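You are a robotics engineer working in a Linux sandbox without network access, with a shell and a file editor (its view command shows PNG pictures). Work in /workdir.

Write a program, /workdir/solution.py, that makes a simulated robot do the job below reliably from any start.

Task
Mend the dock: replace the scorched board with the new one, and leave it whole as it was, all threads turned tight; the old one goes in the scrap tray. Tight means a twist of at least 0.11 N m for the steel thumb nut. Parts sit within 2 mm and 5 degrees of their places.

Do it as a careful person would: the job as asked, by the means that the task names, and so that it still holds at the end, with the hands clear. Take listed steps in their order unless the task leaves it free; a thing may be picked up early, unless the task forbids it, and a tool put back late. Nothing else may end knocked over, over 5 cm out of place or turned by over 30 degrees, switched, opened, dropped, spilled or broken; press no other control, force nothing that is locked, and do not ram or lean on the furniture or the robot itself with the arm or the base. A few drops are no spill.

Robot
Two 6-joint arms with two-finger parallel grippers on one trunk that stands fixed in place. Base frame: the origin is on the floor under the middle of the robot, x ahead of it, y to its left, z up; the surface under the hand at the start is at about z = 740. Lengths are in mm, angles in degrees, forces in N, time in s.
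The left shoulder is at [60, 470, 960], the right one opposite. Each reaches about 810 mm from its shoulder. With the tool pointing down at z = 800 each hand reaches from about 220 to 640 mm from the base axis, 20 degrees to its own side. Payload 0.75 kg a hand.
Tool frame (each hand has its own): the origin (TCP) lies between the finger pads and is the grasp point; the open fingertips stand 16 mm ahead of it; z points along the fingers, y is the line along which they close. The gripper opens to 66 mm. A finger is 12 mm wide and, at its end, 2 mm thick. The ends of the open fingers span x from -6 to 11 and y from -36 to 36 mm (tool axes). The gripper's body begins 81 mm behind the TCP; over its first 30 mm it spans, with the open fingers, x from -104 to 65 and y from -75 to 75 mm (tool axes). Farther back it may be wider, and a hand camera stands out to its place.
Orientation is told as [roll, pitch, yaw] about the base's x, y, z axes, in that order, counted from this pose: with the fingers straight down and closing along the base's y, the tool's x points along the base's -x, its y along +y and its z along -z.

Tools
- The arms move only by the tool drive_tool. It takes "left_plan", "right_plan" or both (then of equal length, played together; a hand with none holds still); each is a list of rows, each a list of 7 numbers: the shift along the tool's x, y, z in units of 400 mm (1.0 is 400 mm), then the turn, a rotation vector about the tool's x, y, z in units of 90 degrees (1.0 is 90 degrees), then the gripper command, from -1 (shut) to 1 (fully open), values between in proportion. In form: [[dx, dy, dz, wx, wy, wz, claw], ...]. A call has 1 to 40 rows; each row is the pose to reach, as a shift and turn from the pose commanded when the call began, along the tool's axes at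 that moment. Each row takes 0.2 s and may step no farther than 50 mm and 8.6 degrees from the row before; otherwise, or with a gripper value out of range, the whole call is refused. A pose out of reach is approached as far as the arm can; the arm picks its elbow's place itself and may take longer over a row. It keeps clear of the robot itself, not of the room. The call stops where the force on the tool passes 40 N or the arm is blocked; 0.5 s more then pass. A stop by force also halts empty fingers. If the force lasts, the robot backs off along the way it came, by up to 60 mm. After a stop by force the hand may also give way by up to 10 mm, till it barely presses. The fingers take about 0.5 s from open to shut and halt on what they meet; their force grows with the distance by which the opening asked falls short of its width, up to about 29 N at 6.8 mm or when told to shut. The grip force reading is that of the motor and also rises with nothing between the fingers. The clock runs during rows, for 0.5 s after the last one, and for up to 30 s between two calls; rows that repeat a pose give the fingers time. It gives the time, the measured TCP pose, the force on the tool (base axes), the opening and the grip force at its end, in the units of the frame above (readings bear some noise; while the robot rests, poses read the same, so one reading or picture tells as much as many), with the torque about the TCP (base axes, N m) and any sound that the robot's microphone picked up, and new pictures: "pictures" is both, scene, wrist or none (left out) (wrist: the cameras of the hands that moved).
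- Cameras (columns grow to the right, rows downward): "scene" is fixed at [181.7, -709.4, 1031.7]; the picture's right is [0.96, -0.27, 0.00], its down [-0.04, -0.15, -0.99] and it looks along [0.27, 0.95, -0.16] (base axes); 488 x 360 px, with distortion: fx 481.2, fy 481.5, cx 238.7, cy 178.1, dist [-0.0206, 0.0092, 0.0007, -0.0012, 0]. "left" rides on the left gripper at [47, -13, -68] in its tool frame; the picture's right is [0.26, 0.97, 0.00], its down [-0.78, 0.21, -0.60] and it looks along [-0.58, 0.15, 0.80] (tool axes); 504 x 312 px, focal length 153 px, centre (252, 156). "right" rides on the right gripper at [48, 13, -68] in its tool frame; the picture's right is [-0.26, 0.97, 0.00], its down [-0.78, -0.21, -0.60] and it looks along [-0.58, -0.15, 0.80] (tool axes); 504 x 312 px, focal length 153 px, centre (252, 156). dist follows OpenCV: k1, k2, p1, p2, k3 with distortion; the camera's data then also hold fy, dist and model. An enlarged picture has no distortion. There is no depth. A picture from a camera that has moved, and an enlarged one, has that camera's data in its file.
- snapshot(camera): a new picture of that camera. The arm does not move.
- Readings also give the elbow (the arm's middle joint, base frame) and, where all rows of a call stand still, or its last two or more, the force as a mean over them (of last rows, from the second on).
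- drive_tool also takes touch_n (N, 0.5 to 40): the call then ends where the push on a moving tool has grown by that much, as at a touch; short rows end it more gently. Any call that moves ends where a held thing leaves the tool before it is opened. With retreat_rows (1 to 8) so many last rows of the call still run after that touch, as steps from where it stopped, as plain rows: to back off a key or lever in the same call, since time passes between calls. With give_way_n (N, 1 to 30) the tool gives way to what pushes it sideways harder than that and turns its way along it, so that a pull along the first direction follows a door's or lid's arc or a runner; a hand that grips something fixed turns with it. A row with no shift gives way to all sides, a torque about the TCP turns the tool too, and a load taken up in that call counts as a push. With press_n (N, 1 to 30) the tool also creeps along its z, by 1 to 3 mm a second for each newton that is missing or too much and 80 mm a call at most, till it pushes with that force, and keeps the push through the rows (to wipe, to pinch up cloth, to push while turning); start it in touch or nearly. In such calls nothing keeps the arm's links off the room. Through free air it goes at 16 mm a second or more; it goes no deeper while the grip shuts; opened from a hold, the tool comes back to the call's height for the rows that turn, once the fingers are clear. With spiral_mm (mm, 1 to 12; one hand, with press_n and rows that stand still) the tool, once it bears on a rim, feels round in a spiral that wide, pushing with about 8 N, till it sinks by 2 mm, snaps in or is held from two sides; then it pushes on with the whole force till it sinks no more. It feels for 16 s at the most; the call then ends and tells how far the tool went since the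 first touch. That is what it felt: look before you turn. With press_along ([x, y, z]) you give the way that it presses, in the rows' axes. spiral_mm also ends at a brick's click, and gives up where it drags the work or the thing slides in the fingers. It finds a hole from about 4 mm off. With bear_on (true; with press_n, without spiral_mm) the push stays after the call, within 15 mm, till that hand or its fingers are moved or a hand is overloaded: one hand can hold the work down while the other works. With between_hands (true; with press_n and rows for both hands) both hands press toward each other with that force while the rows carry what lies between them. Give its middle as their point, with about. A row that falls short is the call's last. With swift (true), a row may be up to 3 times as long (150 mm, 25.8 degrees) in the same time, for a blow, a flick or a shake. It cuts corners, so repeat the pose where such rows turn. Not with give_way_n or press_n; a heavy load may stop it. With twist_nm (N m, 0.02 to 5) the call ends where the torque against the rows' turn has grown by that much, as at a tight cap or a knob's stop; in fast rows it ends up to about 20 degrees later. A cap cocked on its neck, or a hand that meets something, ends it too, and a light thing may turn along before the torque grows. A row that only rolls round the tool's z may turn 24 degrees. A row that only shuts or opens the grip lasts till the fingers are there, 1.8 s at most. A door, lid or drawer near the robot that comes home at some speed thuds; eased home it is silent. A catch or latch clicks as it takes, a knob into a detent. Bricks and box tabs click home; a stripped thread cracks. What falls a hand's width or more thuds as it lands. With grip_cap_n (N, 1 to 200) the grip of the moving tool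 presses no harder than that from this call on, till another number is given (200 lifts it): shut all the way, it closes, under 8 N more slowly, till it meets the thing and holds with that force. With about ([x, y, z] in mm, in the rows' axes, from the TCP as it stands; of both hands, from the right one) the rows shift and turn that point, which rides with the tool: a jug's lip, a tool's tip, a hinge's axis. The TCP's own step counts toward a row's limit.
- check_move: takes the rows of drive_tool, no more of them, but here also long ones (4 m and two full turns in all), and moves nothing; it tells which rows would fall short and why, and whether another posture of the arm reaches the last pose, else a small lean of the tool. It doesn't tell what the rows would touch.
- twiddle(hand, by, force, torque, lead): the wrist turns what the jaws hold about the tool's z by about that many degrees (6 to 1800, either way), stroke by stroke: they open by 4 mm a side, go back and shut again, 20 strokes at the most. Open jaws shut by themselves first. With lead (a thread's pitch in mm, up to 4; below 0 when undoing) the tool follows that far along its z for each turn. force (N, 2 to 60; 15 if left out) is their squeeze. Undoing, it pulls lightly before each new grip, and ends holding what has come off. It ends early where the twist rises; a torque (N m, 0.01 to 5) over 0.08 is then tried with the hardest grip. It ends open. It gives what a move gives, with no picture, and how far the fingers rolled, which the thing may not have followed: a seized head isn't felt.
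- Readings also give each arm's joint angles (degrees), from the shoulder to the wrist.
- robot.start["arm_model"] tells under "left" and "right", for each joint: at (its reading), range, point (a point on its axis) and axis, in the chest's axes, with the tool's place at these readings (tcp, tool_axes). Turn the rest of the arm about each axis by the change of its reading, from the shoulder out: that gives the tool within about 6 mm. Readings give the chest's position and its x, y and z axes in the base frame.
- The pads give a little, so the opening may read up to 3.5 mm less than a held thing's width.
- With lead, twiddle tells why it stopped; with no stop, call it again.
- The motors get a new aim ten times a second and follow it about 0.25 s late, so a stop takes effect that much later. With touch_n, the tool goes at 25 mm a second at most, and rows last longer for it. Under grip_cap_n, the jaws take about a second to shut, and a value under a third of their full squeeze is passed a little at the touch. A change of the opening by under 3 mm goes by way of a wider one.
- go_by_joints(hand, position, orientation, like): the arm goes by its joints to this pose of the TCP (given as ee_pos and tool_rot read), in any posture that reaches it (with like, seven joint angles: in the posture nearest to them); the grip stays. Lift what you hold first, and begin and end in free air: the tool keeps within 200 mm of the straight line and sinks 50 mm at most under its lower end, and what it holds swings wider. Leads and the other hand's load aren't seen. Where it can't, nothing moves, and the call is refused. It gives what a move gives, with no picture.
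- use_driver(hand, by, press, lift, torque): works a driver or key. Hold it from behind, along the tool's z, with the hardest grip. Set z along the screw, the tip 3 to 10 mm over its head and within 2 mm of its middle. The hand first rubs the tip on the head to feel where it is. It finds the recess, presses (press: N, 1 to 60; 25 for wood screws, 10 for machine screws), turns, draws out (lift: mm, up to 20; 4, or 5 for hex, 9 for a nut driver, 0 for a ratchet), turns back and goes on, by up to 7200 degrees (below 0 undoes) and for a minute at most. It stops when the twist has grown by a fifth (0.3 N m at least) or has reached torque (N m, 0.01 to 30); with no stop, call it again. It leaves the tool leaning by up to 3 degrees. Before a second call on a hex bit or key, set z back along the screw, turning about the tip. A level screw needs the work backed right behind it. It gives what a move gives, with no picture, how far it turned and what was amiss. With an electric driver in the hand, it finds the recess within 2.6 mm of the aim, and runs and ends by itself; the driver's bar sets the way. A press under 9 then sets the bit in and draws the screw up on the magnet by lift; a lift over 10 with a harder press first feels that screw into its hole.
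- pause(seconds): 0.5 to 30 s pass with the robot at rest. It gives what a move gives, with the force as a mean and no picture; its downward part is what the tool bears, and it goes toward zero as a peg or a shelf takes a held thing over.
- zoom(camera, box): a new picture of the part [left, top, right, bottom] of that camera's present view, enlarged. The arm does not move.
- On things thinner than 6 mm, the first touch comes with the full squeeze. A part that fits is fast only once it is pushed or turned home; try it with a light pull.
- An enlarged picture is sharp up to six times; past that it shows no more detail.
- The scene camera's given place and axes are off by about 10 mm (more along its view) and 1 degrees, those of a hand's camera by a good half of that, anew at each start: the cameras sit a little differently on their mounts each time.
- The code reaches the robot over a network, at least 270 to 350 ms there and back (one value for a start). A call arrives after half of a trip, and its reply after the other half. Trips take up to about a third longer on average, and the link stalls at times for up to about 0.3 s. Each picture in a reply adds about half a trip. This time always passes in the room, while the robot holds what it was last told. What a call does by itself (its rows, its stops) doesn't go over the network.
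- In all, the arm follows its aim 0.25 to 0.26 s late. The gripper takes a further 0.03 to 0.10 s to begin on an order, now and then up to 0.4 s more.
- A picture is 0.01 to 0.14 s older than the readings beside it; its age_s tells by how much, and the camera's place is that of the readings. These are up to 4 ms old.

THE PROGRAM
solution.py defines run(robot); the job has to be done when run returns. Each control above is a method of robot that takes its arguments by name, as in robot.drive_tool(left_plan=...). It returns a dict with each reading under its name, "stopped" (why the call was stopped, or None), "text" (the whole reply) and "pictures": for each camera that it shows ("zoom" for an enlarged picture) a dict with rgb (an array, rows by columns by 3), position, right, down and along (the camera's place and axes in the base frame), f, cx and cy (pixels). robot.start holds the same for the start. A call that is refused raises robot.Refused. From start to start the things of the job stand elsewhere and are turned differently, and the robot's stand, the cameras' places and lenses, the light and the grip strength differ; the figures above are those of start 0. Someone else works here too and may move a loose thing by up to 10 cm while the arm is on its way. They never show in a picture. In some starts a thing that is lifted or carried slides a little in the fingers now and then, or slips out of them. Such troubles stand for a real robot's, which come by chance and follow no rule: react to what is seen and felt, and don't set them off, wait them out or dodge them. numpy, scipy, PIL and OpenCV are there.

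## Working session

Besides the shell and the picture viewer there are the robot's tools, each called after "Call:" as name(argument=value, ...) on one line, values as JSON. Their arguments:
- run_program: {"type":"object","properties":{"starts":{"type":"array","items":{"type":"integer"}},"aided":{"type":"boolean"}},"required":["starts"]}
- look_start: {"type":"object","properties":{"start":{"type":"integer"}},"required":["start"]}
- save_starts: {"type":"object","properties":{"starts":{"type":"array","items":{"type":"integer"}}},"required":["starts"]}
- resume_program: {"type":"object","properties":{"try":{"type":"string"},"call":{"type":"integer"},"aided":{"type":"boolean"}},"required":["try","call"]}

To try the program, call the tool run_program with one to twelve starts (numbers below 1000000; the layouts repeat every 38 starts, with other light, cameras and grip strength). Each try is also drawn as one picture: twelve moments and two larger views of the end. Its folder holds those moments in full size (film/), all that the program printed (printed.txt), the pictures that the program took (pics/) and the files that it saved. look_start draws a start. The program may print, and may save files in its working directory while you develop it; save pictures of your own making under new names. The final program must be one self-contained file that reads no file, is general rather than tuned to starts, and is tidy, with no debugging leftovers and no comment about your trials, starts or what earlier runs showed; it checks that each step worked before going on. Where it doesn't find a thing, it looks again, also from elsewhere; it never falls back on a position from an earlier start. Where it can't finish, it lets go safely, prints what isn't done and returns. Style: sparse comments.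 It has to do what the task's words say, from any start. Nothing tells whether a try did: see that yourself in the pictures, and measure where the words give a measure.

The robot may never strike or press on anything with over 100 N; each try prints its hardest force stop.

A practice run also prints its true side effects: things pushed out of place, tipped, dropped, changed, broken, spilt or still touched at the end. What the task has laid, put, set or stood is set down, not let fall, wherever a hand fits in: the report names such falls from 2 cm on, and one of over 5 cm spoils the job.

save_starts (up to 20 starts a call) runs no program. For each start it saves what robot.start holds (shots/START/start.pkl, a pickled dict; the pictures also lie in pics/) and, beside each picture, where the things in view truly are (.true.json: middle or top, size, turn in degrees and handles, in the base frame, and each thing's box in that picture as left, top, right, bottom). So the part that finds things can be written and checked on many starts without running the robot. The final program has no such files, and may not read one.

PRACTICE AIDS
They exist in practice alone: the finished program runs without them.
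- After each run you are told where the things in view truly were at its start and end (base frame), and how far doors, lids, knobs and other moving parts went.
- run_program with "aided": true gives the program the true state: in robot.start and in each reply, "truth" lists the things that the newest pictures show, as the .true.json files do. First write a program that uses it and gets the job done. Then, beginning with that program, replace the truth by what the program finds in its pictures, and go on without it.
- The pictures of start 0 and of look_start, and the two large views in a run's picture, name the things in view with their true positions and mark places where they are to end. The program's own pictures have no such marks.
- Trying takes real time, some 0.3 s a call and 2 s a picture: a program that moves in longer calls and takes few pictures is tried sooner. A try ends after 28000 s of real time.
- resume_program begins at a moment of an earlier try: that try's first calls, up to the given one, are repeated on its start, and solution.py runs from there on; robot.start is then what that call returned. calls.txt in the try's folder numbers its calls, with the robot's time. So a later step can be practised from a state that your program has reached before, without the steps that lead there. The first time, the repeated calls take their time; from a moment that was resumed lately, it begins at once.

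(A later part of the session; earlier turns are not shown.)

View /workdir/tmp/a.png

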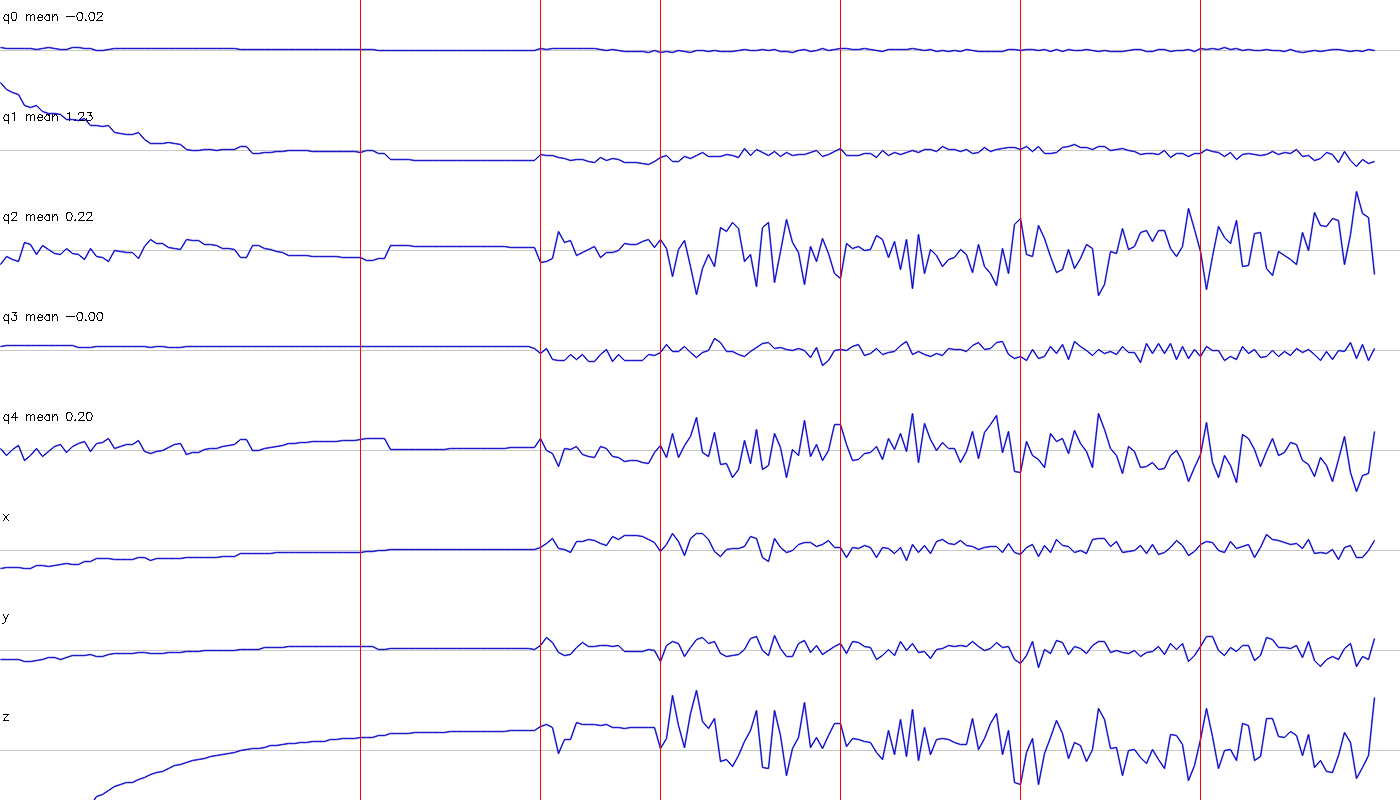

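```bash
cd /workdir/dev; wc -l *.py | tail -50; cat arm.py
```

```text
   309 arm.py
   139 arm_old.py
    15 build.py
    80 dbg.py
    51 devlib.py
    15 devrun.py
    41 e1.py
    41 e10.py
    58 e11.py
    56 e12.py
    20 e13.py
    25 e14.py
    22 e15.py
     6 e16.py
    48 e17.py
    16 e18.py
    21 e19.py
    60 e2.py
    24 e3.py
    22 e4.py
    81 e5.py
    83 e6.py
    24 e7.py
    31 e8.py
    21 e9.py
    78 geo.py
   472 job.py
    24 kin0.py
    53 lib0.py
    72 models.py
    34 models0.py
   296 scene.py
    81 shape.py
    18 t1.py
     8 t2.py
    12 t3.py
    21 t4.py
     7 t5.py
   257 vis.py
  2742 total
from models import *  #DEV
# ---------------------------------------------------------------- one arm and its camera

LOG = []  #DEV
LINK, WRIST, REACH = 302.9, 200.0, 586.0


class Failure(Exception):
    """A step did not work."""


class Chain:
    """The six joints of an arm, in the frame of its readings."""

    def __init__(self, start, name):
        model, used = start["arm_model"][name], [0, 1, 3, 4, 5, 6]
        self.home = np.array(model["at"])[used]
        self.points = np.array(model["point"])[used] + start["chest position"]
        self.axes = unit(np.array(model["axis"])[used])
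        self.tool = pose(np.add(model["tcp"], start["chest position"]),
                         Rotation.from_matrix(np.transpose(model["tool_axes"])).as_matrix())

    def links(self, q):
        T = [np.eye(4)]
        for R, point in zip(rot(self.axes * (q - self.home)[:, None]), self.points):
            T.append(T[-1] @ pose(point - R @ point, R))
        return T

    def forward(self, q):
        return self.links(q)[-1] @ self.tool

    def jacobian(self, q, point):
        links = self.links(q)
        axes = np.array([L[:3, :3] @ a for L, a in zip(links, self.axes)])
        levers = point - np.array([apply(L, p) for L, p in zip(links, self.points)])
        return np.vstack([np.radians(np.cross(axes, levers)).T, axes.T])

    def solve(self, T, q):
        for _ in range(60):
            here = self.forward(q)
            miss = np.r_[T[:3, 3] - here[:3, 3], rotvec(T @ inv(here))]
            if np.abs(miss).max() < 1e-3 and q[2] > 15 and q[4] > 5:
                return np.r_[q[:5], np.clip(wrap(q[5]), -173, 173)]
            step = np.linalg.lstsq(self.jacobian(q, here[:3, 3]), miss, rcond=None)[0]
            q = q + step / max(1.0, np.abs(step).max() / 20)
        raise Failure("a pose is out of reach")


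class Arm:
    """Poses are the readings, corrected by what the hand's camera has seen of level things."""

    def __init__(self, robot, name):
        self.robot, self.name, self.reply = robot, name, robot.start
        self.side = 1 if name == "left" else -1
        self.chain = Chain(robot.start, name)
        self.shoulder = self.chain.points[1]
        self.reading, self.offset, self.skew, self.corrections = self.read(), np.zeros(3), np.eye(3), {}
        self.goal, self.opening = self.reading, 66.0
        self.command, self.wanted, self.way, self.lag = self.joints, self.joints, np.zeros(6), np.zeros(6)
        self.adrift = True
        picture = robot.start["pictures"][name]
        self.mount = self.given_mount = inv(self.reading) @ camera_pose(picture)
        self.lens, self.tint = View(picture, self.mount), None
        self.load, self.held = None, None

    def get(self, key):
        return np.array(self.reply[f"{self.name}_{key}"], float)

    def read(self):
        R = Rotation.from_euler("xyz", self.get("tool_rot"), degrees=True).as_matrix()
        return pose(self.get("ee_pos"), R @ DOWN)

    @property
    def joints(self):
        return self.chain.solve(self.reading, np.delete(self.get("joint angles"), 2))

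    @property
    def T(self):
        return self.as_true(self.reading)

    @property
    def gap(self):
        return float(self.get("finger_gap"))

    def as_true(self, T):
        return pose(T[:3, 3] + self.offset, self.skew @ T[:3, :3])

    def as_read(self, T):
        return pose(T[:3, 3] - self.offset, self.skew.T @ T[:3, :3])

    def adopt(self, offset, skew):
        goal = self.as_read(self.goal)
        self.offset, self.skew = offset, skew
        self.goal = self.as_true(goal)

    def correct(self, T):
        """Take T as the hand's true pose now."""
        self.adopt((T - self.reading)[:3, 3], T[:3, :3] @ self.reading[:3, :3].T)

    def bearing(self, T):
        away = T[..., :3, 3] - self.offset - self.shoulder
        return np.degrees(np.arctan2(away[..., 1], away[..., 0]))

    def strain(self, T, slack=0.0):
        """How awkward these poses are for the arm; infinite where it cannot take them."""
        closing, along = T[..., :3, 1] @ self.skew, T[..., :3, 2] @ self.skew
        wrist = T[..., :3, 3] - self.offset - WRIST * along - self.shoulder
        reach, across = norm(wrist), unit(np.cross(Z, wrist))
        bend = np.sqrt(np.maximum(LINK ** 2 - reach ** 2 / 4, 0))[..., None]
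        hinge = np.cross(unit(wrist / 2 + bend * np.cross(across, unit(wrist))), along)
        roll = np.degrees(np.arccos(np.clip((unit(hinge) * closing).sum(-1), -1, 1)))
        trunk = np.minimum(norm(T[..., :2, 3]), norm((wrist + self.shoulder)[..., :2]))
        able = (reach < REACH + slack) & (reach > 200) & (trunk > 250 - slack)
        able &= ((hinge * across).sum(-1) > 0.3) & (roll < 165 + slack)
        return np.where(able, ramp(reach, 520, REACH) ** 2 + reach / 1000 + roll / 400, np.inf)

    def call(self, control, **arguments):
        try:
            self.reply = getattr(self.robot, control)(**arguments)
        except self.robot.Refused as refusal:
            self.start_afresh()
            raise Failure(f"a move of the {self.name} arm was refused ({refusal})")
        self.reading = self.read()
        log_call(self, control, arguments)  #DEV

    def start_afresh(self):
        self.goal, self.wanted, self.way, self.lag = self.T, self.joints, np.zeros(6), np.zeros(6)
        self.command, self.adrift = self.wanted + self.lead(self.wanted), True

    def anchor(self):
        """Make the commanded pose known, by an absolute move to where the hand is."""
        self.start_afresh()
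        T = self.chain.forward(self.command)
        angles = Rotation.from_matrix(T[:3, :3] @ DOWN).as_euler("xyz", degrees=True)
        self.call("go_by_joints", hand=self.name, position=T[:3, 3].tolist(), orientation=angles.tolist(),
                  like=np.insert(self.command, 2, 0).tolist())
        self.adrift = False

    def lead(self, q):
        """How far the joints' commands must run ahead to make up for weight and friction."""
        load = norm((apply(self.chain.forward(q), -WRIST * Z) - self.shoulder)[:2]) / 500
        return self.lag + (0, -1.09 * load, -0.5, 0, 0, 0) + self.way * (0.1, 0.84 * load, 0.28, 0.1, 0.12, 0.25)

    def play(self, legs, **options):
        """Go through legs (joints, opening or None, rows at least); True if the twist asked for ended them."""
        path = []
        for end, opening, least in legs:
            self.opening = self.opening if opening is None else opening
            change = end - self.wanted
            n = int(np.ceil(max(least, np.abs(change[[0, 3, 4, 5]]).sum() / 23, np.abs(change[:5]).max() / 5)))
            for k in range(1, n + 1):
                self.way = np.clip(self.way + change / n / (0.4, 0.25, 0.6, 1, 1, 1), -1, 1)
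                q = self.wanted + change * k / n
                path.append((q + self.lead(q), self.opening))
            self.wanted = end
        for k in range(0, len(path), 40):
            part, origin = path[k:k + 40], inv(self.chain.forward(self.command))
            steps = [(origin @ self.chain.forward(q), opening) for q, opening in part]
            rows = [[float(v) for v in (*d[:3, 3] / 400, *rotvec(d) / 90, np.clip(opening / 33 - 1, -1, 1))]
                    for d, opening in steps]
            self.command = part[-1][0]
            self.call("drive_tool", **{f"{self.name}_plan": rows}, swift=True, **options)
            if self.reply["stopped"] or "out of reach" in self.reply["text"]:
                self.start_afresh()
                if "twist_nm" in options and "torque" in str(self.reply["stopped"]):
                    return True
                raise Failure(f"the {self.name} arm fell short ({self.reply['stopped']})")
        return False

    def follow(self, legs, opening=None):
        """Go through legs (pose, mm a row)."""
        q, here, plan = self.wanted, self.goal, []
        for T, step in legs:
            q = self.chain.solve(self.as_read(T), q)
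            plan.append((q, opening, max(1.0, norm(T[:3, 3] - here[:3, 3]) / step)))
            here = T
        self.goal = here
        self.play(plan)

    def move(self, T, step=30.0, opening=None):
        self.follow([(T, step)], opening)

    def grip(self, opening, **options):
        self.play([(self.wanted, opening, 2)], **options)

    def roll(self, T, angle, opening, rate=23.0, **options):
        """Set the fingers, then turn the last joint alone till the hand is so far anticlockwise from T."""
        start, end = self.wanted, self.chain.solve(self.as_read(T), self.wanted)
        end[5] = np.clip(end[5] + self.side * angle, -173, 173)
        self.goal, self.way[1] = self.as_true(self.chain.forward(end)), 0.0
        legs = [(start, None, 1), (start, opening, 1)] if opening != self.opening else []
        return self.play(legs + [(end, None, max(1, abs(end - start)[5] / rate))], **options)

    def error(self, points=TIP * Z):
        return apply(self.goal, points) - apply(self.T, points)

    def trim(self, sideways=0.5, height=0.5):
        """Make up for part of the present error with the waist, the shoulder and the wrist."""
        used = [0, 1, 4, 5]
        J = self.chain.jacobian(self.wanted, apply(self.reading, TIP * Z))[np.ix_([0, 1, 2, 5], used)]
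        miss = np.r_[self.error(), rotvec(self.goal @ inv(self.T))[2]] * (sideways, sideways, height, sideways)
        self.lag[used] = np.clip(self.lag[used] + np.linalg.solve(J, miss), -2.5, 2.5)

    def settle(self, within, points=TIP * Z, height=np.inf):
        """Nudge the hand till these points of it are that near to their goal, sideways and in height."""
        for _ in range(12):
            error = self.error()
            level = abs(error[2]) < height
            if level and norm(self.error(points)[..., :2]).max() < within:
                return
            self.trim(min(0.5, 0.8 / norm(error[:2])), 0.0 if level else 0.35)
            self.way[1] = -0.1 if level else -0.7 * np.sign(error[2])
            self.play([(self.wanted, None, 1)])
        if norm(self.error(points)[..., :2]).max() > within + 2 or abs(self.error()[2]) > height + 2:
            raise Failure(f"something holds the {self.name} hand off its place")

    def descend(self, poses):
        """Go slowly through these poses, making up for part of the error before each."""
        for T in poses:
            self.trim(0.35, 0.5)
            self.move(T, 3.0)

    def lower(self, T, heights):
        """Go down through these heights over T till something bears the hand; True if it does."""
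        free, force = -np.inf, np.inf
        for height in heights:
            free, force = max(free, min(self.error()[2], 1)), min(force, self.get("contact_force")[2])
            self.move(shifted(T, height * Z), 1.0)
            short = free - self.error()[2]
            if short > 3.5 or short > 1.2 and self.get("contact_force")[2] > max(5, force + 3):
                return True
        return False

    def lift(self, top):
        """Raise the hand till it truly is at this height."""
        for _ in range(5):
            if self.T[2, 3] < top:
                self.move(shifted(self.goal, (top - self.T[2, 3] + 0.8) * Z), 2.0)

    def ease(self, by):
        """Stop pushing: take this much of the error off the goal."""
        self.goal = shifted(self.goal, -by)
        self.wanted, self.way[1] = self.chain.solve(self.as_read(self.goal), self.wanted), 0.0
        self.play([(self.wanted, None, 1)])

    def bodies(self, T, opening=None):
        hand = [(fingers(opening or self.gap), T)]
        return hand + [(self.load.shape, T @ self.held)] if self.load else hand

    def vantage(self, points, near, opening=None):
        """The pose, level with the one given, from which the camera best sees these points."""
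        steps = np.arange(-200, 201, 20)
        shifts = np.array([(x, y, 0) for x in steps for y in steps], float)
        shifts = shifts[np.isfinite(self.strain(np.array([shifted(near, d) for d in shifts]), 8))]
        if not len(shifts):
            raise Failure(f"the {self.name} hand cannot get near enough to look")
        self.lens.cam = near @ self.mount
        pixels = self.lens.project(points - shifts[:, None]).reshape(-1, 2)
        shown = self.lens.inside(pixels, 4)
        shown[shown] = np.isinf(self.lens.cast(self.bodies(near, opening), pixels[shown])[0])
        return shifted(near, shifts[np.argmax(shown.reshape(len(shifts), -1).mean(1) - norm(shifts) / 400)])

    def shoot(self, points=None, margin=8.0):
        """A picture of these points, enlarged as far as they allow."""
        self.lens.cam = self.T @ self.mount
        size = self.lens.size.astype(float)
        low, high = np.zeros(2), size
        if points is not None:
            pixels = self.lens.project(points)
            low, high = np.clip(pixels.min(0) - margin, 0, size), np.clip(pixels.max(0) + margin, 0, size)
        half = size / 2 * np.clip(((high - low) / size).max(), 1 / 6, 1)
        middle = np.clip((low + high) / 2, half, size - half)
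        reply = self.robot.zoom(camera=self.name, box=[float(v) for v in (*(middle - half), *(middle + half))])
        picture = reply["pictures"]["zoom"]
        self.reading = camera_pose(picture) @ inv(self.given_mount)
        log_zoom(self, reply)  #DEV
        detail = 0 if points is None else picture["f"] / norm(np.mean(points, axis=0) - self.lens.cam[:3, 3])
        return View(picture, self.T @ self.mount, self.tint, 2 if detail > 4.5 and np.ptp(points, axis=0).max() < 30 else 1)

    def see(self, shape, T, doubt, others=(), view=None, spread=None, in_hand=False):
        """Fit a body that should lie near T."""
        if view is None:
            scale = self.lens.f / norm(apply(T, shape.middle) - (self.T @ self.mount)[:3, 3])
            view = self.shoot(apply(T, shape.points), 3 + 1.3 * scale * doubt[0])
        hand = self.bodies(self.T)
        if in_hand:
            T = hand.pop()[1]
        found = Fitter([view], [shape], T, [*hand, *others], doubt).best(spread)
        note(self, shape, T, doubt, [*hand[1:], *others], spread, found)  #DEV
        return found

    def calibrate(self):
        """Find how the camera sits on the hand, from the outline of the fingers at two openings."""
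        views, shapes = [], []
        for opening in (34, 62):
            self.grip(opening)
            views.append(self.shoot(apply(self.T, [(4, -38, 30), (4, 38, 30), (-5, 0, -15)]), 14))
            views[-1].cam = self.mount
            shapes.append(fingers(self.gap))
        best = Fit(np.eye(4))
        for start in np.vstack([np.zeros(3), 6 * np.eye(3), -6 * np.eye(3)]):
            found = Fitter(views, shapes, pose(start), (), (7, 7, 7, 0.5, 0.5, 0.5), self.mount[:3, 3]).best()
            best = max(best, found, key=lambda f: f.merit)
            if best.merit > 0.85:
                break
        print("    mount", best.score, best.support, best.T[:3, 3], rotvec(best.T))  #DEV
        if best.merit > 0.6:
            self.mount, self.tint = inv(best.T) @ self.mount, views[-1].tint
        return best.merit > 0.85
```

```bash
cd /workdir/dev; sed -n 1,420p job.py
```

```text
from scene import *  #DEV
# ---------------------------------------------------------------- moving parts

HOUSING = np.array([(x, y, -81) for x in (-104, 65) for y in (-75, -25, 25, 75)] + [(52, 0, -58)], float)
FULL_GRIP, NUT_OPENING, STROKE, TIGHT = 200, 21, 315, 0.17
Move = namedtuple("Move", "cost arm grasp target final")


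def grasp_at(height, offset, lean, flip=0):
    """The hand in a part's frame, with its fingertips at this height."""
    dip = 4 * np.cos(np.radians(lean)) + 5 * np.sin(np.radians(abs(lean)))
    return flat(0, 0, height + dip, flip) @ pose(R=rot(-lean * Y) @ DOWN) @ pose((-offset, 0, 4 - TIP))


def facing(part, arm, T):
    """A round part is taken to face away from the arm's shoulder."""
    return flat(T[..., 0, 3], T[..., 1, 3], T[..., 2, 3], arm.bearing(T)) if part.round else T


class Job(Scene):
    """A place is the base, the tray, or None for anywhere on the table."""

    def effort(self, part, arm, grasp, T, slack=0.0):
        """The arm's strain with the part at these poses; infinite where the hand's housing would meet something."""
        hand = facing(part, arm, T) @ grasp
        strain = arm.strain(hand, slack)
        if tilt_of(grasp) < 168 and np.isfinite(strain).any():
            points = np.swapaxes(hand[..., :3, :3] @ HOUSING.T + hand[..., :3, 3:], -1, -2)
            for other in self.resting(part):
                low = points[..., 2] < other.T[2, 3] + other.size[2] + 11 - slack
                above = other.covers(other.T, points, (10 if other is self.base else 30) - slack)
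                strain = np.where((low & above).any(-1), np.inf, strain)
        return strain

    def grasps(self, part):
        """Each arm and grasp for a part, and how little its lean is to be liked."""
        for arm in self.arms:
            for flip in (0,) if part.round else (0, 180):
                for lean in range(0, 37, 2) if part.round else range(-24, 41, 4):
                    yield arm, grasp_at(part.hold.height, part.hold.offset, lean, flip), (lean / (10 if part.round else 20)) ** 2

    def targets(self, part, place):
        if place is None:
            poses, costs = self.spots(part)
            if part.round and self.cover.fitted and self.old.fitted:
                kept = self.plan(self.cover, None).target
                costs = costs + 5 * self.cover.covers(kept, poses[:, :3, 3], 55)
            return poses, costs + (0 if part.round else np.abs(wrap(yaw_of(poses) - yaw_of(part.T))) / 150)
        if place is self.base:
            return (place.T @ part.seat)[None], np.zeros(1)
        x, yaw, flip = (v.ravel() for v in np.meshgrid((0, -8, 8), (0, -10, 10, -20, 20), (0, 180)))
        return place.T @ flat(x, 0, TRAY_FLOOR, yaw + flip), np.abs(x) / 20 + (yaw / 18) ** 2

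    def plan(self, part, place):
        """A part's next move: to the place, or to a stop on the table from which another grasp gets it there."""
        if self.arm.load is part:
            ways, slack = [(self.arm, inv(self.arm.held), 0.0)], 8.0
        else:
            ways, slack = [(arm, grasp, cost + self.effort(part, arm, grasp, part.T) + 0.2 * (arm is not self.arm))
                           for arm, grasp, cost in self.grasps(part)], 0.0

        def moves(poses, costs, final):
            for arm, grasp, cost in ways:
                if np.isfinite(cost) and len(poses):
                    total = cost + costs + self.effort(part, arm, grasp, poses, slack if place and final else 0.0)
                    yield Move(total.min(), arm, grasp, facing(part, arm, poses[total.argmin()]), final)

        poses, costs = self.targets(part, place)
        options = [Move(np.inf, None, None, None, False), *moves(poses, costs, True)]
        if place and min(move.cost for move in options) > 5:
            stops, stop_costs = self.targets(part, None)
            onward = np.full(len(stops), np.inf)
            for arm, grasp, cost in self.grasps(part):
                cost += (costs + self.effort(part, arm, grasp, poses)).min()
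                if np.isfinite(cost):
                    onward = np.minimum(onward, cost + self.effort(part, arm, grasp, stops, -8.0))
            options += moves(stops, stop_costs + onward + 1, False)
        best = min(options, key=lambda move: move.cost)
        if best.arm is None:
            raise Hopeless(f"no arm can take the {part.name} where it must go")
        print("    plan", part.name, best.arm.name, "cost %.1f lean %.0f" % (best.cost, 180 - tilt_of(best.grasp)), best.target[:3, 3], round(yaw_of(best.target)), best.final)  #DEV
        return best

    def hover(self, part, hand, opening):
        """Come to rest a little above the pose that hand() gives, and look at the part from there."""
        self.visit(part, hand(), opening)
        self.travel(shifted(hand(), 34 * Z))
        self.arm.move(shifted(hand(), 22 * Z), 5)
        self.sight(part, 1.5 * FINE, ROUGH)

    def approach(self, part, grasp, opening):
        """Bring the open fingers round a part."""
        arm = self.arm

        def hand(height=0.0):
            return facing(part, arm, part.T) @ pose(height * Z) @ grasp

        self.hover(self.face if part.fitted else part, hand, opening)
        arm.descend([hand(18), hand(14)])
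        self.sight(part, FINE, ROUGH)
        arm.move(hand(13))
        arm.settle(1.5)
        arm.descend([hand(4), hand()])
        if arm.error()[2] < -3:
            raise Failure(f"the fingers met something beside the {part.name}")
        arm.settle(1.2, height=2.0)

    def check_hold(self):
        """Make sure that the load is in the fingers, and see how it sits there."""
        arm, part = self.arm, self.arm.load
        if abs(arm.gap - part.hold.gap) < 4:
            for doubt in ((2, 2, 2, 1, 3, 1), (6, 3, 8, 3, 15, 3)):
                doubt = np.multiply(doubt, (1, 1, 1, 1, 1, 0.01 if part.round else 1))
                found = arm.see(part.shape, arm.T @ arm.held, doubt, in_hand=True)
                if found.merit > 0.65:
                    arm.held = inv(arm.T) @ found.T
                    return
        raise Failure(f"the {part.name} does not sit in the fingers")

    def close_on(self, part):
        arm = self.arm
        before = arm.error()
        arm.grip(0, grip_cap_n=FULL_GRIP)
        if abs(arm.gap - part.hold.gap) > 3:
            arm.grip(part.hold.opening)
            raise Failure(f"the fingers missed the {part.name}")
        arm.held = inv(arm.T) @ facing(part, arm, part.T)
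        arm.held[1, 3] = 0.0
        if part.fitted:
            arm.ease((arm.error() - before) * (1, 1, 0))

    def take(self, part, grasp):
        if part.round and part.fitted:
            self.unscrew(part, 180 - tilt_of(grasp))
        else:
            self.approach(part, grasp, part.hold.opening)
        self.close_on(part)
        if part.fitted and part.round:
            self.try_lift(part)
        elif part.fitted and part is not self.cover:
            self.draw_off(part)
        self.arm.load, part.fitted = part, False
        self.rise()
        self.check_hold()

    def drags_dock(self, start, height):
        """Lift a board this far from where the hand was; True if the dock then hangs on it by the pins."""
        arm, rest = self.arm, self.base.T
        arm.lift(start[2, 3] + height)
        tipped = rest @ turned(np.eye(4), 1.3 * height * X, np.array([0, -28, -7]))
        view = arm.shoot(self.base.area(rest, 8))
        level = arm.see(BASE, rest, (4, 4, 2, 0.5, 0.5, 1), view=view)
        tipped = arm.see(BASE, tipped, (4, 4, 3, 4, 2, 2), view=view)
        print("    drags", level.merit, tipped.merit, tilt_of(tipped.T)); tr()  #DEV
        return tipped.merit > level.merit and tilt_of(tipped.T) > 3.5

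    def draw_off(self, part):
        """Lift a board off its pins, on which it binds if the hand strays lengthwise."""
        arm, lengthwise, aside = self.arm, self.base.T[:3, 0], 0.0
        for _ in range(6):
            down, start, arm.load = arm.goal, arm.T, part
            arm.move(shifted(down, 5 * Z + aside * lengthwise), 2)
            if not any(self.drags_dock(start, height) for height in (4.5, 9.5)):
                return
            aside -= 1.5 * np.sign((arm.T - start)[:3, 3] @ lengthwise)
            arm.lower(down, np.arange(4, -6, -2.0))
            self.release(part.T, part.hold.opening)
            arm.settle(1.0)
            self.close_on(part)
        arm.grip(part.hold.opening)
        raise Failure(f"the {part.name} binds on its pins")

    def release(self, T, opening):
        """Let go of the load, which rests at T."""
        arm = self.arm
        arm.ease(arm.error()[2] * Z)
        arm.grip(opening)
        arm.load.T, arm.load = T, None

    def is_bare(self, part, T):
        arm, points = self.arm, part.area(T, 14, 4)
        self.travel(arm.vantage(points, self.aloft(T @ inv(arm.held))))
        view = arm.shoot(points)
        pixels = view.project(points)
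        shown = view.inside(pixels)
        for step in ((-9, -9), (-9, 9), (9, -9), (9, 9)):
            shown &= np.isinf(view.cast(arm.bodies(arm.T) + self.around(part, T), pixels + step)[0])
        coloured = sample(np.max(view.colour, axis=0), pixels[None])[0] > 0.6
        print("    bare", shown.sum(), (shown & coloured).sum())  #DEV
        return (shown & coloured).sum() < 2

    def set_down(self, part, T, tray=None):
        arm = self.arm
        self.travel(T @ inv(arm.held))
        arm.move(shifted(T @ inv(arm.held), 26 * Z), 6)
        self.check_hold()
        if tray:
            inside = inv(tray.T) @ T
            self.sight(tray, 1.5 * FINE, ROUGH)
            T = tray.T @ inside
        hand = T @ inv(arm.held)
        arm.descend([shifted(hand, height * Z) for height in (20, 10)])
        if not arm.lower(hand, np.arange(8, -18, -2.0)):
            raise Failure(f"nothing bears the {part.name}")
        rest = arm.T @ arm.held
        print("    touch at %.1f" % (rest - T)[2, 3])  #DEV
        if (rest - T)[2, 3] > 10:
            self.free &= ~part.covers(T, CELLS)
            raise Failure(f"something lies under the {part.name}")
        arm.correct(shifted(arm.T, (T - rest)[2, 3] * Z))
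        self.release(flat(*rest[:2, 3], T[2, 3], yaw_of(rest)), part.hold.opening)
        arm.move(shifted(arm.goal, 26 * Z), 4)
        self.sight(part, FINE, ROUGH)

    def aim(self, part):
        """Look once more at the pins or the stud that the load is about to go over."""
        if part is self.new:
            self.sight(self.base, np.array([6, 6, 3, 0.2, 0.2, 0.2]), ROUGH)
        elif part.round:
            self.sight(self.cover, 1.5 * FINE, ROUGH)
            foot = pose(part.seat[0, 3] * X)
            stud = self.arm.see(STUD, self.base.T @ foot, (5, 5, 0.1, 0.01, 0.01, 0.01), [(COVER, self.cover.T)])
            if stud.merit > 0.5:
                self.put_dock(stud.T @ inv(foot))

    def insert(self, part):
        """Lower the load over its pins or studs, hopping round where it rests on top of them."""
        arm, entry, holes = self.arm, part.hold.entry, part.hold.holes

        def seat():
            return facing(part, arm, self.base.T @ part.seat)

        def hand(height, offset=np.zeros(3)):
            return shifted(seat(), offset + height * Z) @ inv(arm.held)

        self.recall(self.base)
        if part is self.new:
            self.visit(self.base, hand(0))
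        self.travel(hand(entry + 32))
        arm.move(hand(entry + (23 if part.round else 14)), 4)
        self.check_hold()
        self.aim(part)
        arm.descend([hand(entry + 9), hand(entry + 5)])
        arm.settle(1.0)
        self.check_hold()
        around = circle(0, 0, 1.4 if part.round else 2.0, 0, 6)[[0, 3, 1, 4, 2, 5]]
        for offset in [*np.zeros((3, 3)), *around]:
            arm.move(hand(entry + 1.5, offset), 2)
            arm.lift(hand(entry - 0.2)[2, 3])
            arm.settle(0.5, apply(arm.held, holes))
            arm.lower(hand(0, offset), np.arange(entry - 1, -9, -2.0))
            self.check_hold()
            height = (apply(arm.T @ arm.held, holes) - apply(seat(), holes))[:, 2]
            print("    rests at", (apply(arm.T @ arm.held, holes) - apply(seat(), holes)).round(1).tolist(), offset)  #DEV
            if height.max() < 0.5 * entry and np.ptp(height) < 3:
                self.release(seat(), NUT_OPENING if part.round else part.hold.opening)
                part.fitted = True
                return
        arm.move(hand(entry + 5), 2)
        raise Failure(f"the {part.name} would not go on")

    def put(self, part, place):
        """Set the load down; True if that is at the place."""
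        for _ in range(4):
            move = self.plan(part, place)
            if move.final and place is self.base:
                self.insert(part)
                return True
            if move.final and place is self.tray:
                self.visit(place, move.target @ move.grasp)
                move = self.plan(part, place)
                if move.final:
                    self.set_down(part, move.target, place)
                    return True
            self.recall(self.base)
            if self.is_bare(part, move.target):
                self.set_down(part, move.target)
                return move.final
            self.free &= ~part.covers(move.target, CELLS, 10)
        raise Failure(f"there is no room for the {part.name}")

    def recover(self, part):
        """After a failed step, empty the hand and learn where the part is."""
        arm = self.arm
        if arm.load:
            arm.grip(0)
            if abs(arm.gap - part.hold.gap) < 4:
                self.put(part, None)
                return
        arm.grip(max(part.hold.opening, arm.gap))
        if arm.load:
            last = arm.T @ arm.held
            arm.load, part.T = None, flat(*last[:2, 3], TABLE_TOP, yaw_of(last))
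            self.find(part)
        self.rise()

    def shift(self, part, place):
        """Move a part once; True if it is then at the place."""
        if part.fitted and place is self.base:
            return True
        if not self.arm.load:
            if part is self.cover and place and part.T[2, 3] > TABLE_TOP + 1:
                return self.shift(part, None) and False
            move = self.plan(part, place)
            self.use(move.arm)
            if part is self.cover and place and move.final:
                # The cover will hide the base from the hand that carries it.
                self.hover(self.base, lambda: self.base.T @ move.grasp, part.hold.opening)
            self.take(part, move.grasp)
        return self.put(part, place)

    def bring(self, part, place):
        failed = False
        for _ in range(8):
            try:
                if failed:
                    self.recover(part)
                failed = False
                if self.shift(part, place):
                    if part.round and place:
                        self.screw(part)
                    return
            except Hopeless:
                raise
            except Failure as failure:
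                print(f"Trying again: {failure}.")
                tr(); save(self, self.done)  #DEV
                failed = not isinstance(failure, Moved)
        raise Failure(f"too many tries with the {part.name} failed")

    # ------------------------------------------------------------ the thumb nuts

    def spindle(self, nut, lean, offset=0.0):
        """The pose of the hand that turns a nut."""
        height = COVER_TOP + 5.2 + 0.4 * (nut.seat[2, 3] - COVER_TOP)
        tips = flat(*nut.T[:2, 3], self.base.T[2, 3] + height, self.arm.bearing(nut.T))
        return tips @ pose(4 * Z, rot(-lean * Y) @ DOWN) @ pose((-offset, 0, 4 - TIP))

    def reach_for(self, nut, lean):
        if norm((self.arm.T - self.spindle(nut, lean))[:3, 3]) > 10:
            self.approach(nut, inv(facing(nut, self.arm, nut.T)) @ self.spindle(nut, lean, 1.5), NUT_OPENING)

    def wind_back(self, nut, hand, angle):
        self.arm.roll(hand, angle, NUT_OPENING + 0.7 * (nut.seat[2, 3] - COVER_TOP))
        self.arm.settle(1.3, height=2.0)

    def note_height(self, nut, height):
        nut.seat[2, 3] = COVER_TOP + np.clip(height, 0, THREAD)
        nut.T = flat(*nut.T[:2, 3], (self.base.T @ nut.seat)[2, 3])

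    def gauge(self, nut):
        """How far a nut stands above the cover."""
        self.look(self.cover, FINE)
        found = self.arm.see(NUT, nut.T, (4, 4, 4, 0.3, 0.3, 0.01), self.around(nut))
        print("    gauge %.1f" % ((found.T - self.base.T)[2, 3] - COVER_TOP)); tr()  #DEV
        if found.merit < 0.6:
            raise Failure("a thumb nut was not seen on its stud")
        nut.T = flat(*found.T[:2, 3], nut.T[2, 3])
        return (found.T - self.base.T)[2, 3] - COVER_TOP

    def stroke(self, nut, hand, angle, force, rate=23.0, **options):
        """Turn a nut anticlockwise in one grip; True if the twist asked for ended that."""
        arm = self.arm
        self.wind_back(nut, hand, -angle / 2)
        if "twist_nm" in options:
            arm.grip(0, grip_cap_n=force)
        stopped = arm.roll(hand, angle / 2, 0, rate, grip_cap_n=force, **options)
        if TRUTH[0] and options: arm.shoot(apply(nut.T, NUT.points)); tr()  #DEV
        if abs(arm.gap - nut.hold.gap) > 3:
            raise Failure("the fingers slid off a thumb nut")
        self.note_height(nut, nut.seat[2, 3] - COVER_TOP + PITCH * angle / 360)
        return stopped

    def unscrew(self, nut, lean):
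        """End with the nut in the grip: let go at the thread's end, it may catch again."""
        self.reach_for(nut, lean)
        for _ in range(4):
            if nut.seat[2, 3] < COVER_TOP + 0.25:
                for _ in range(2):
                    self.stroke(nut, self.spindle(nut, lean, 1.5), 67, FULL_GRIP, 8)
            while nut.seat[2, 3] < COVER_TOP + THREAD:
                self.stroke(nut, self.spindle(nut, lean), STROKE, 6)
            self.wind_back(nut, self.spindle(nut, lean), 0)
            height = self.gauge(nut)
            if height > THREAD - 1.2:
                self.wind_back(nut, self.spindle(nut, lean), -STROKE / 2)
                return self.arm.roll(self.spindle(nut, lean), 0, 0, grip_cap_n=6)
            self.note_height(nut, height - 0.7)
        raise Failure("a thumb nut would not come undone")

    def try_lift(self, nut):
        """Lift a nut a little, and put it back if the dock comes along."""
        arm, down = self.arm, self.arm.goal
        arm.lift(arm.T[2, 3] + 4)
        dock = arm.see(FITTED_COVER, self.cover.T, (4, 4, 4, 2, 3, 1.5))
        dragged = ((dock.T - self.cover.T) @ nut.seat)[:3, 3]
        print("    risen", dragged); tr()  #DEV
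        if dock.merit > 0.65 and dragged[2] > 2.8:
            arm.lower(shifted(down, -dragged * (1, 1, 0)), np.arange(4, -8, -2.0))
            self.note_height(nut, THREAD - 1)
            raise Failure("a thumb nut was still on its thread")

    def screw(self, nut):
        arm = self.arm
        lean = min((lean for lean in range(0, 37, 2) if np.isfinite(arm.strain(self.spindle(nut, lean), 3))), default=36)
        self.reach_for(nut, lean)
        for _ in range(3):
            while nut.seat[2, 3] > COVER_TOP + 1.5:
                self.stroke(nut, self.spindle(nut, lean), -STROKE, 8)
            self.wind_back(nut, self.spindle(nut, lean), 0)
            height = self.gauge(nut)
            if height < 2.4:
                return self.tighten(nut, lean)
            self.note_height(nut, height)
        raise Failure("a thumb nut would not run down its thread")

    def tighten(self, nut, lean):
        arm = self.arm
        while nut.seat[2, 3] > COVER_TOP + 0.25:
            angle = min(STROKE, (nut.seat[2, 3] - COVER_TOP - 0.1) / PITCH * 360)
```

```bash
cd /workdir/dev; sed -n 420,900p job.py
```

```text
            angle = min(STROKE, (nut.seat[2, 3] - COVER_TOP - 0.1) / PITCH * 360)
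            if self.stroke(nut, self.spindle(nut, lean), -angle, 10, twist_nm=0.02):
                break
        for _ in range(16):
            snug = self.stroke(nut, self.spindle(nut, lean, 1.5), -90, FULL_GRIP, 6, twist_nm=0.07)
            if snug and arm.roll(arm.goal, -28, 0, 3, twist_nm=TIGHT):
                if TRUTH[0]: arm.shoot(apply(nut.T, NUT.points)); tr()  #DEV
                arm.grip(NUT_OPENING)
                self.note_height(nut, 0)
                if self.gauge(nut) < 1.3:
                    return self.rise()
        raise Failure("a thumb nut would not come tight")

    # ------------------------------------------------------------ the whole job

    def stand_clear(self):
        """Set down whatever is still held, and take the hand away."""
        arm = self.arm or self.arms[0]
        with suppress(Failure):
            if arm.load:
                self.put(arm.load, None)
        with suppress(Failure):
            if arm.load:
                arm.lower(arm.goal, np.arange(-3, TABLE_TOP - arm.goal[2, 3], -3.0))
        with suppress(Failure):
            arm.grip(min(66, arm.gap + 10))
            arm.load = None
            self.use(None)

    def steps(self):
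        first, second = self.nuts
        return [("find the things", self.survey),
                ("take off the first thumb nut", lambda: self.bring(first, None)),
                ("take off the second thumb nut", lambda: self.bring(second, None)),
                ("lift off the cover", lambda: self.bring(self.cover, None)),
                ("put the scorched board in the tray", lambda: self.bring(self.old, self.tray)),
                ("fit the new board", lambda: self.bring(self.new, self.base)),
                ("put the cover back", lambda: self.bring(self.cover, self.base)),
                ("tighten the second thumb nut", lambda: self.bring(second, self.base)),
                ("tighten the first thumb nut", lambda: self.bring(first, self.base))]


def run(robot):
    job = Job(robot)
    steps = job.steps()
    try:
        while steps:
            steps[0][1]()
            steps.pop(0)
        print("The dock is mended.")
    except Failure as failure:
        print(f"Stopped: {failure}. Not done: {', '.join(name for name, _ in steps)}.")
    job.stand_clear()
```

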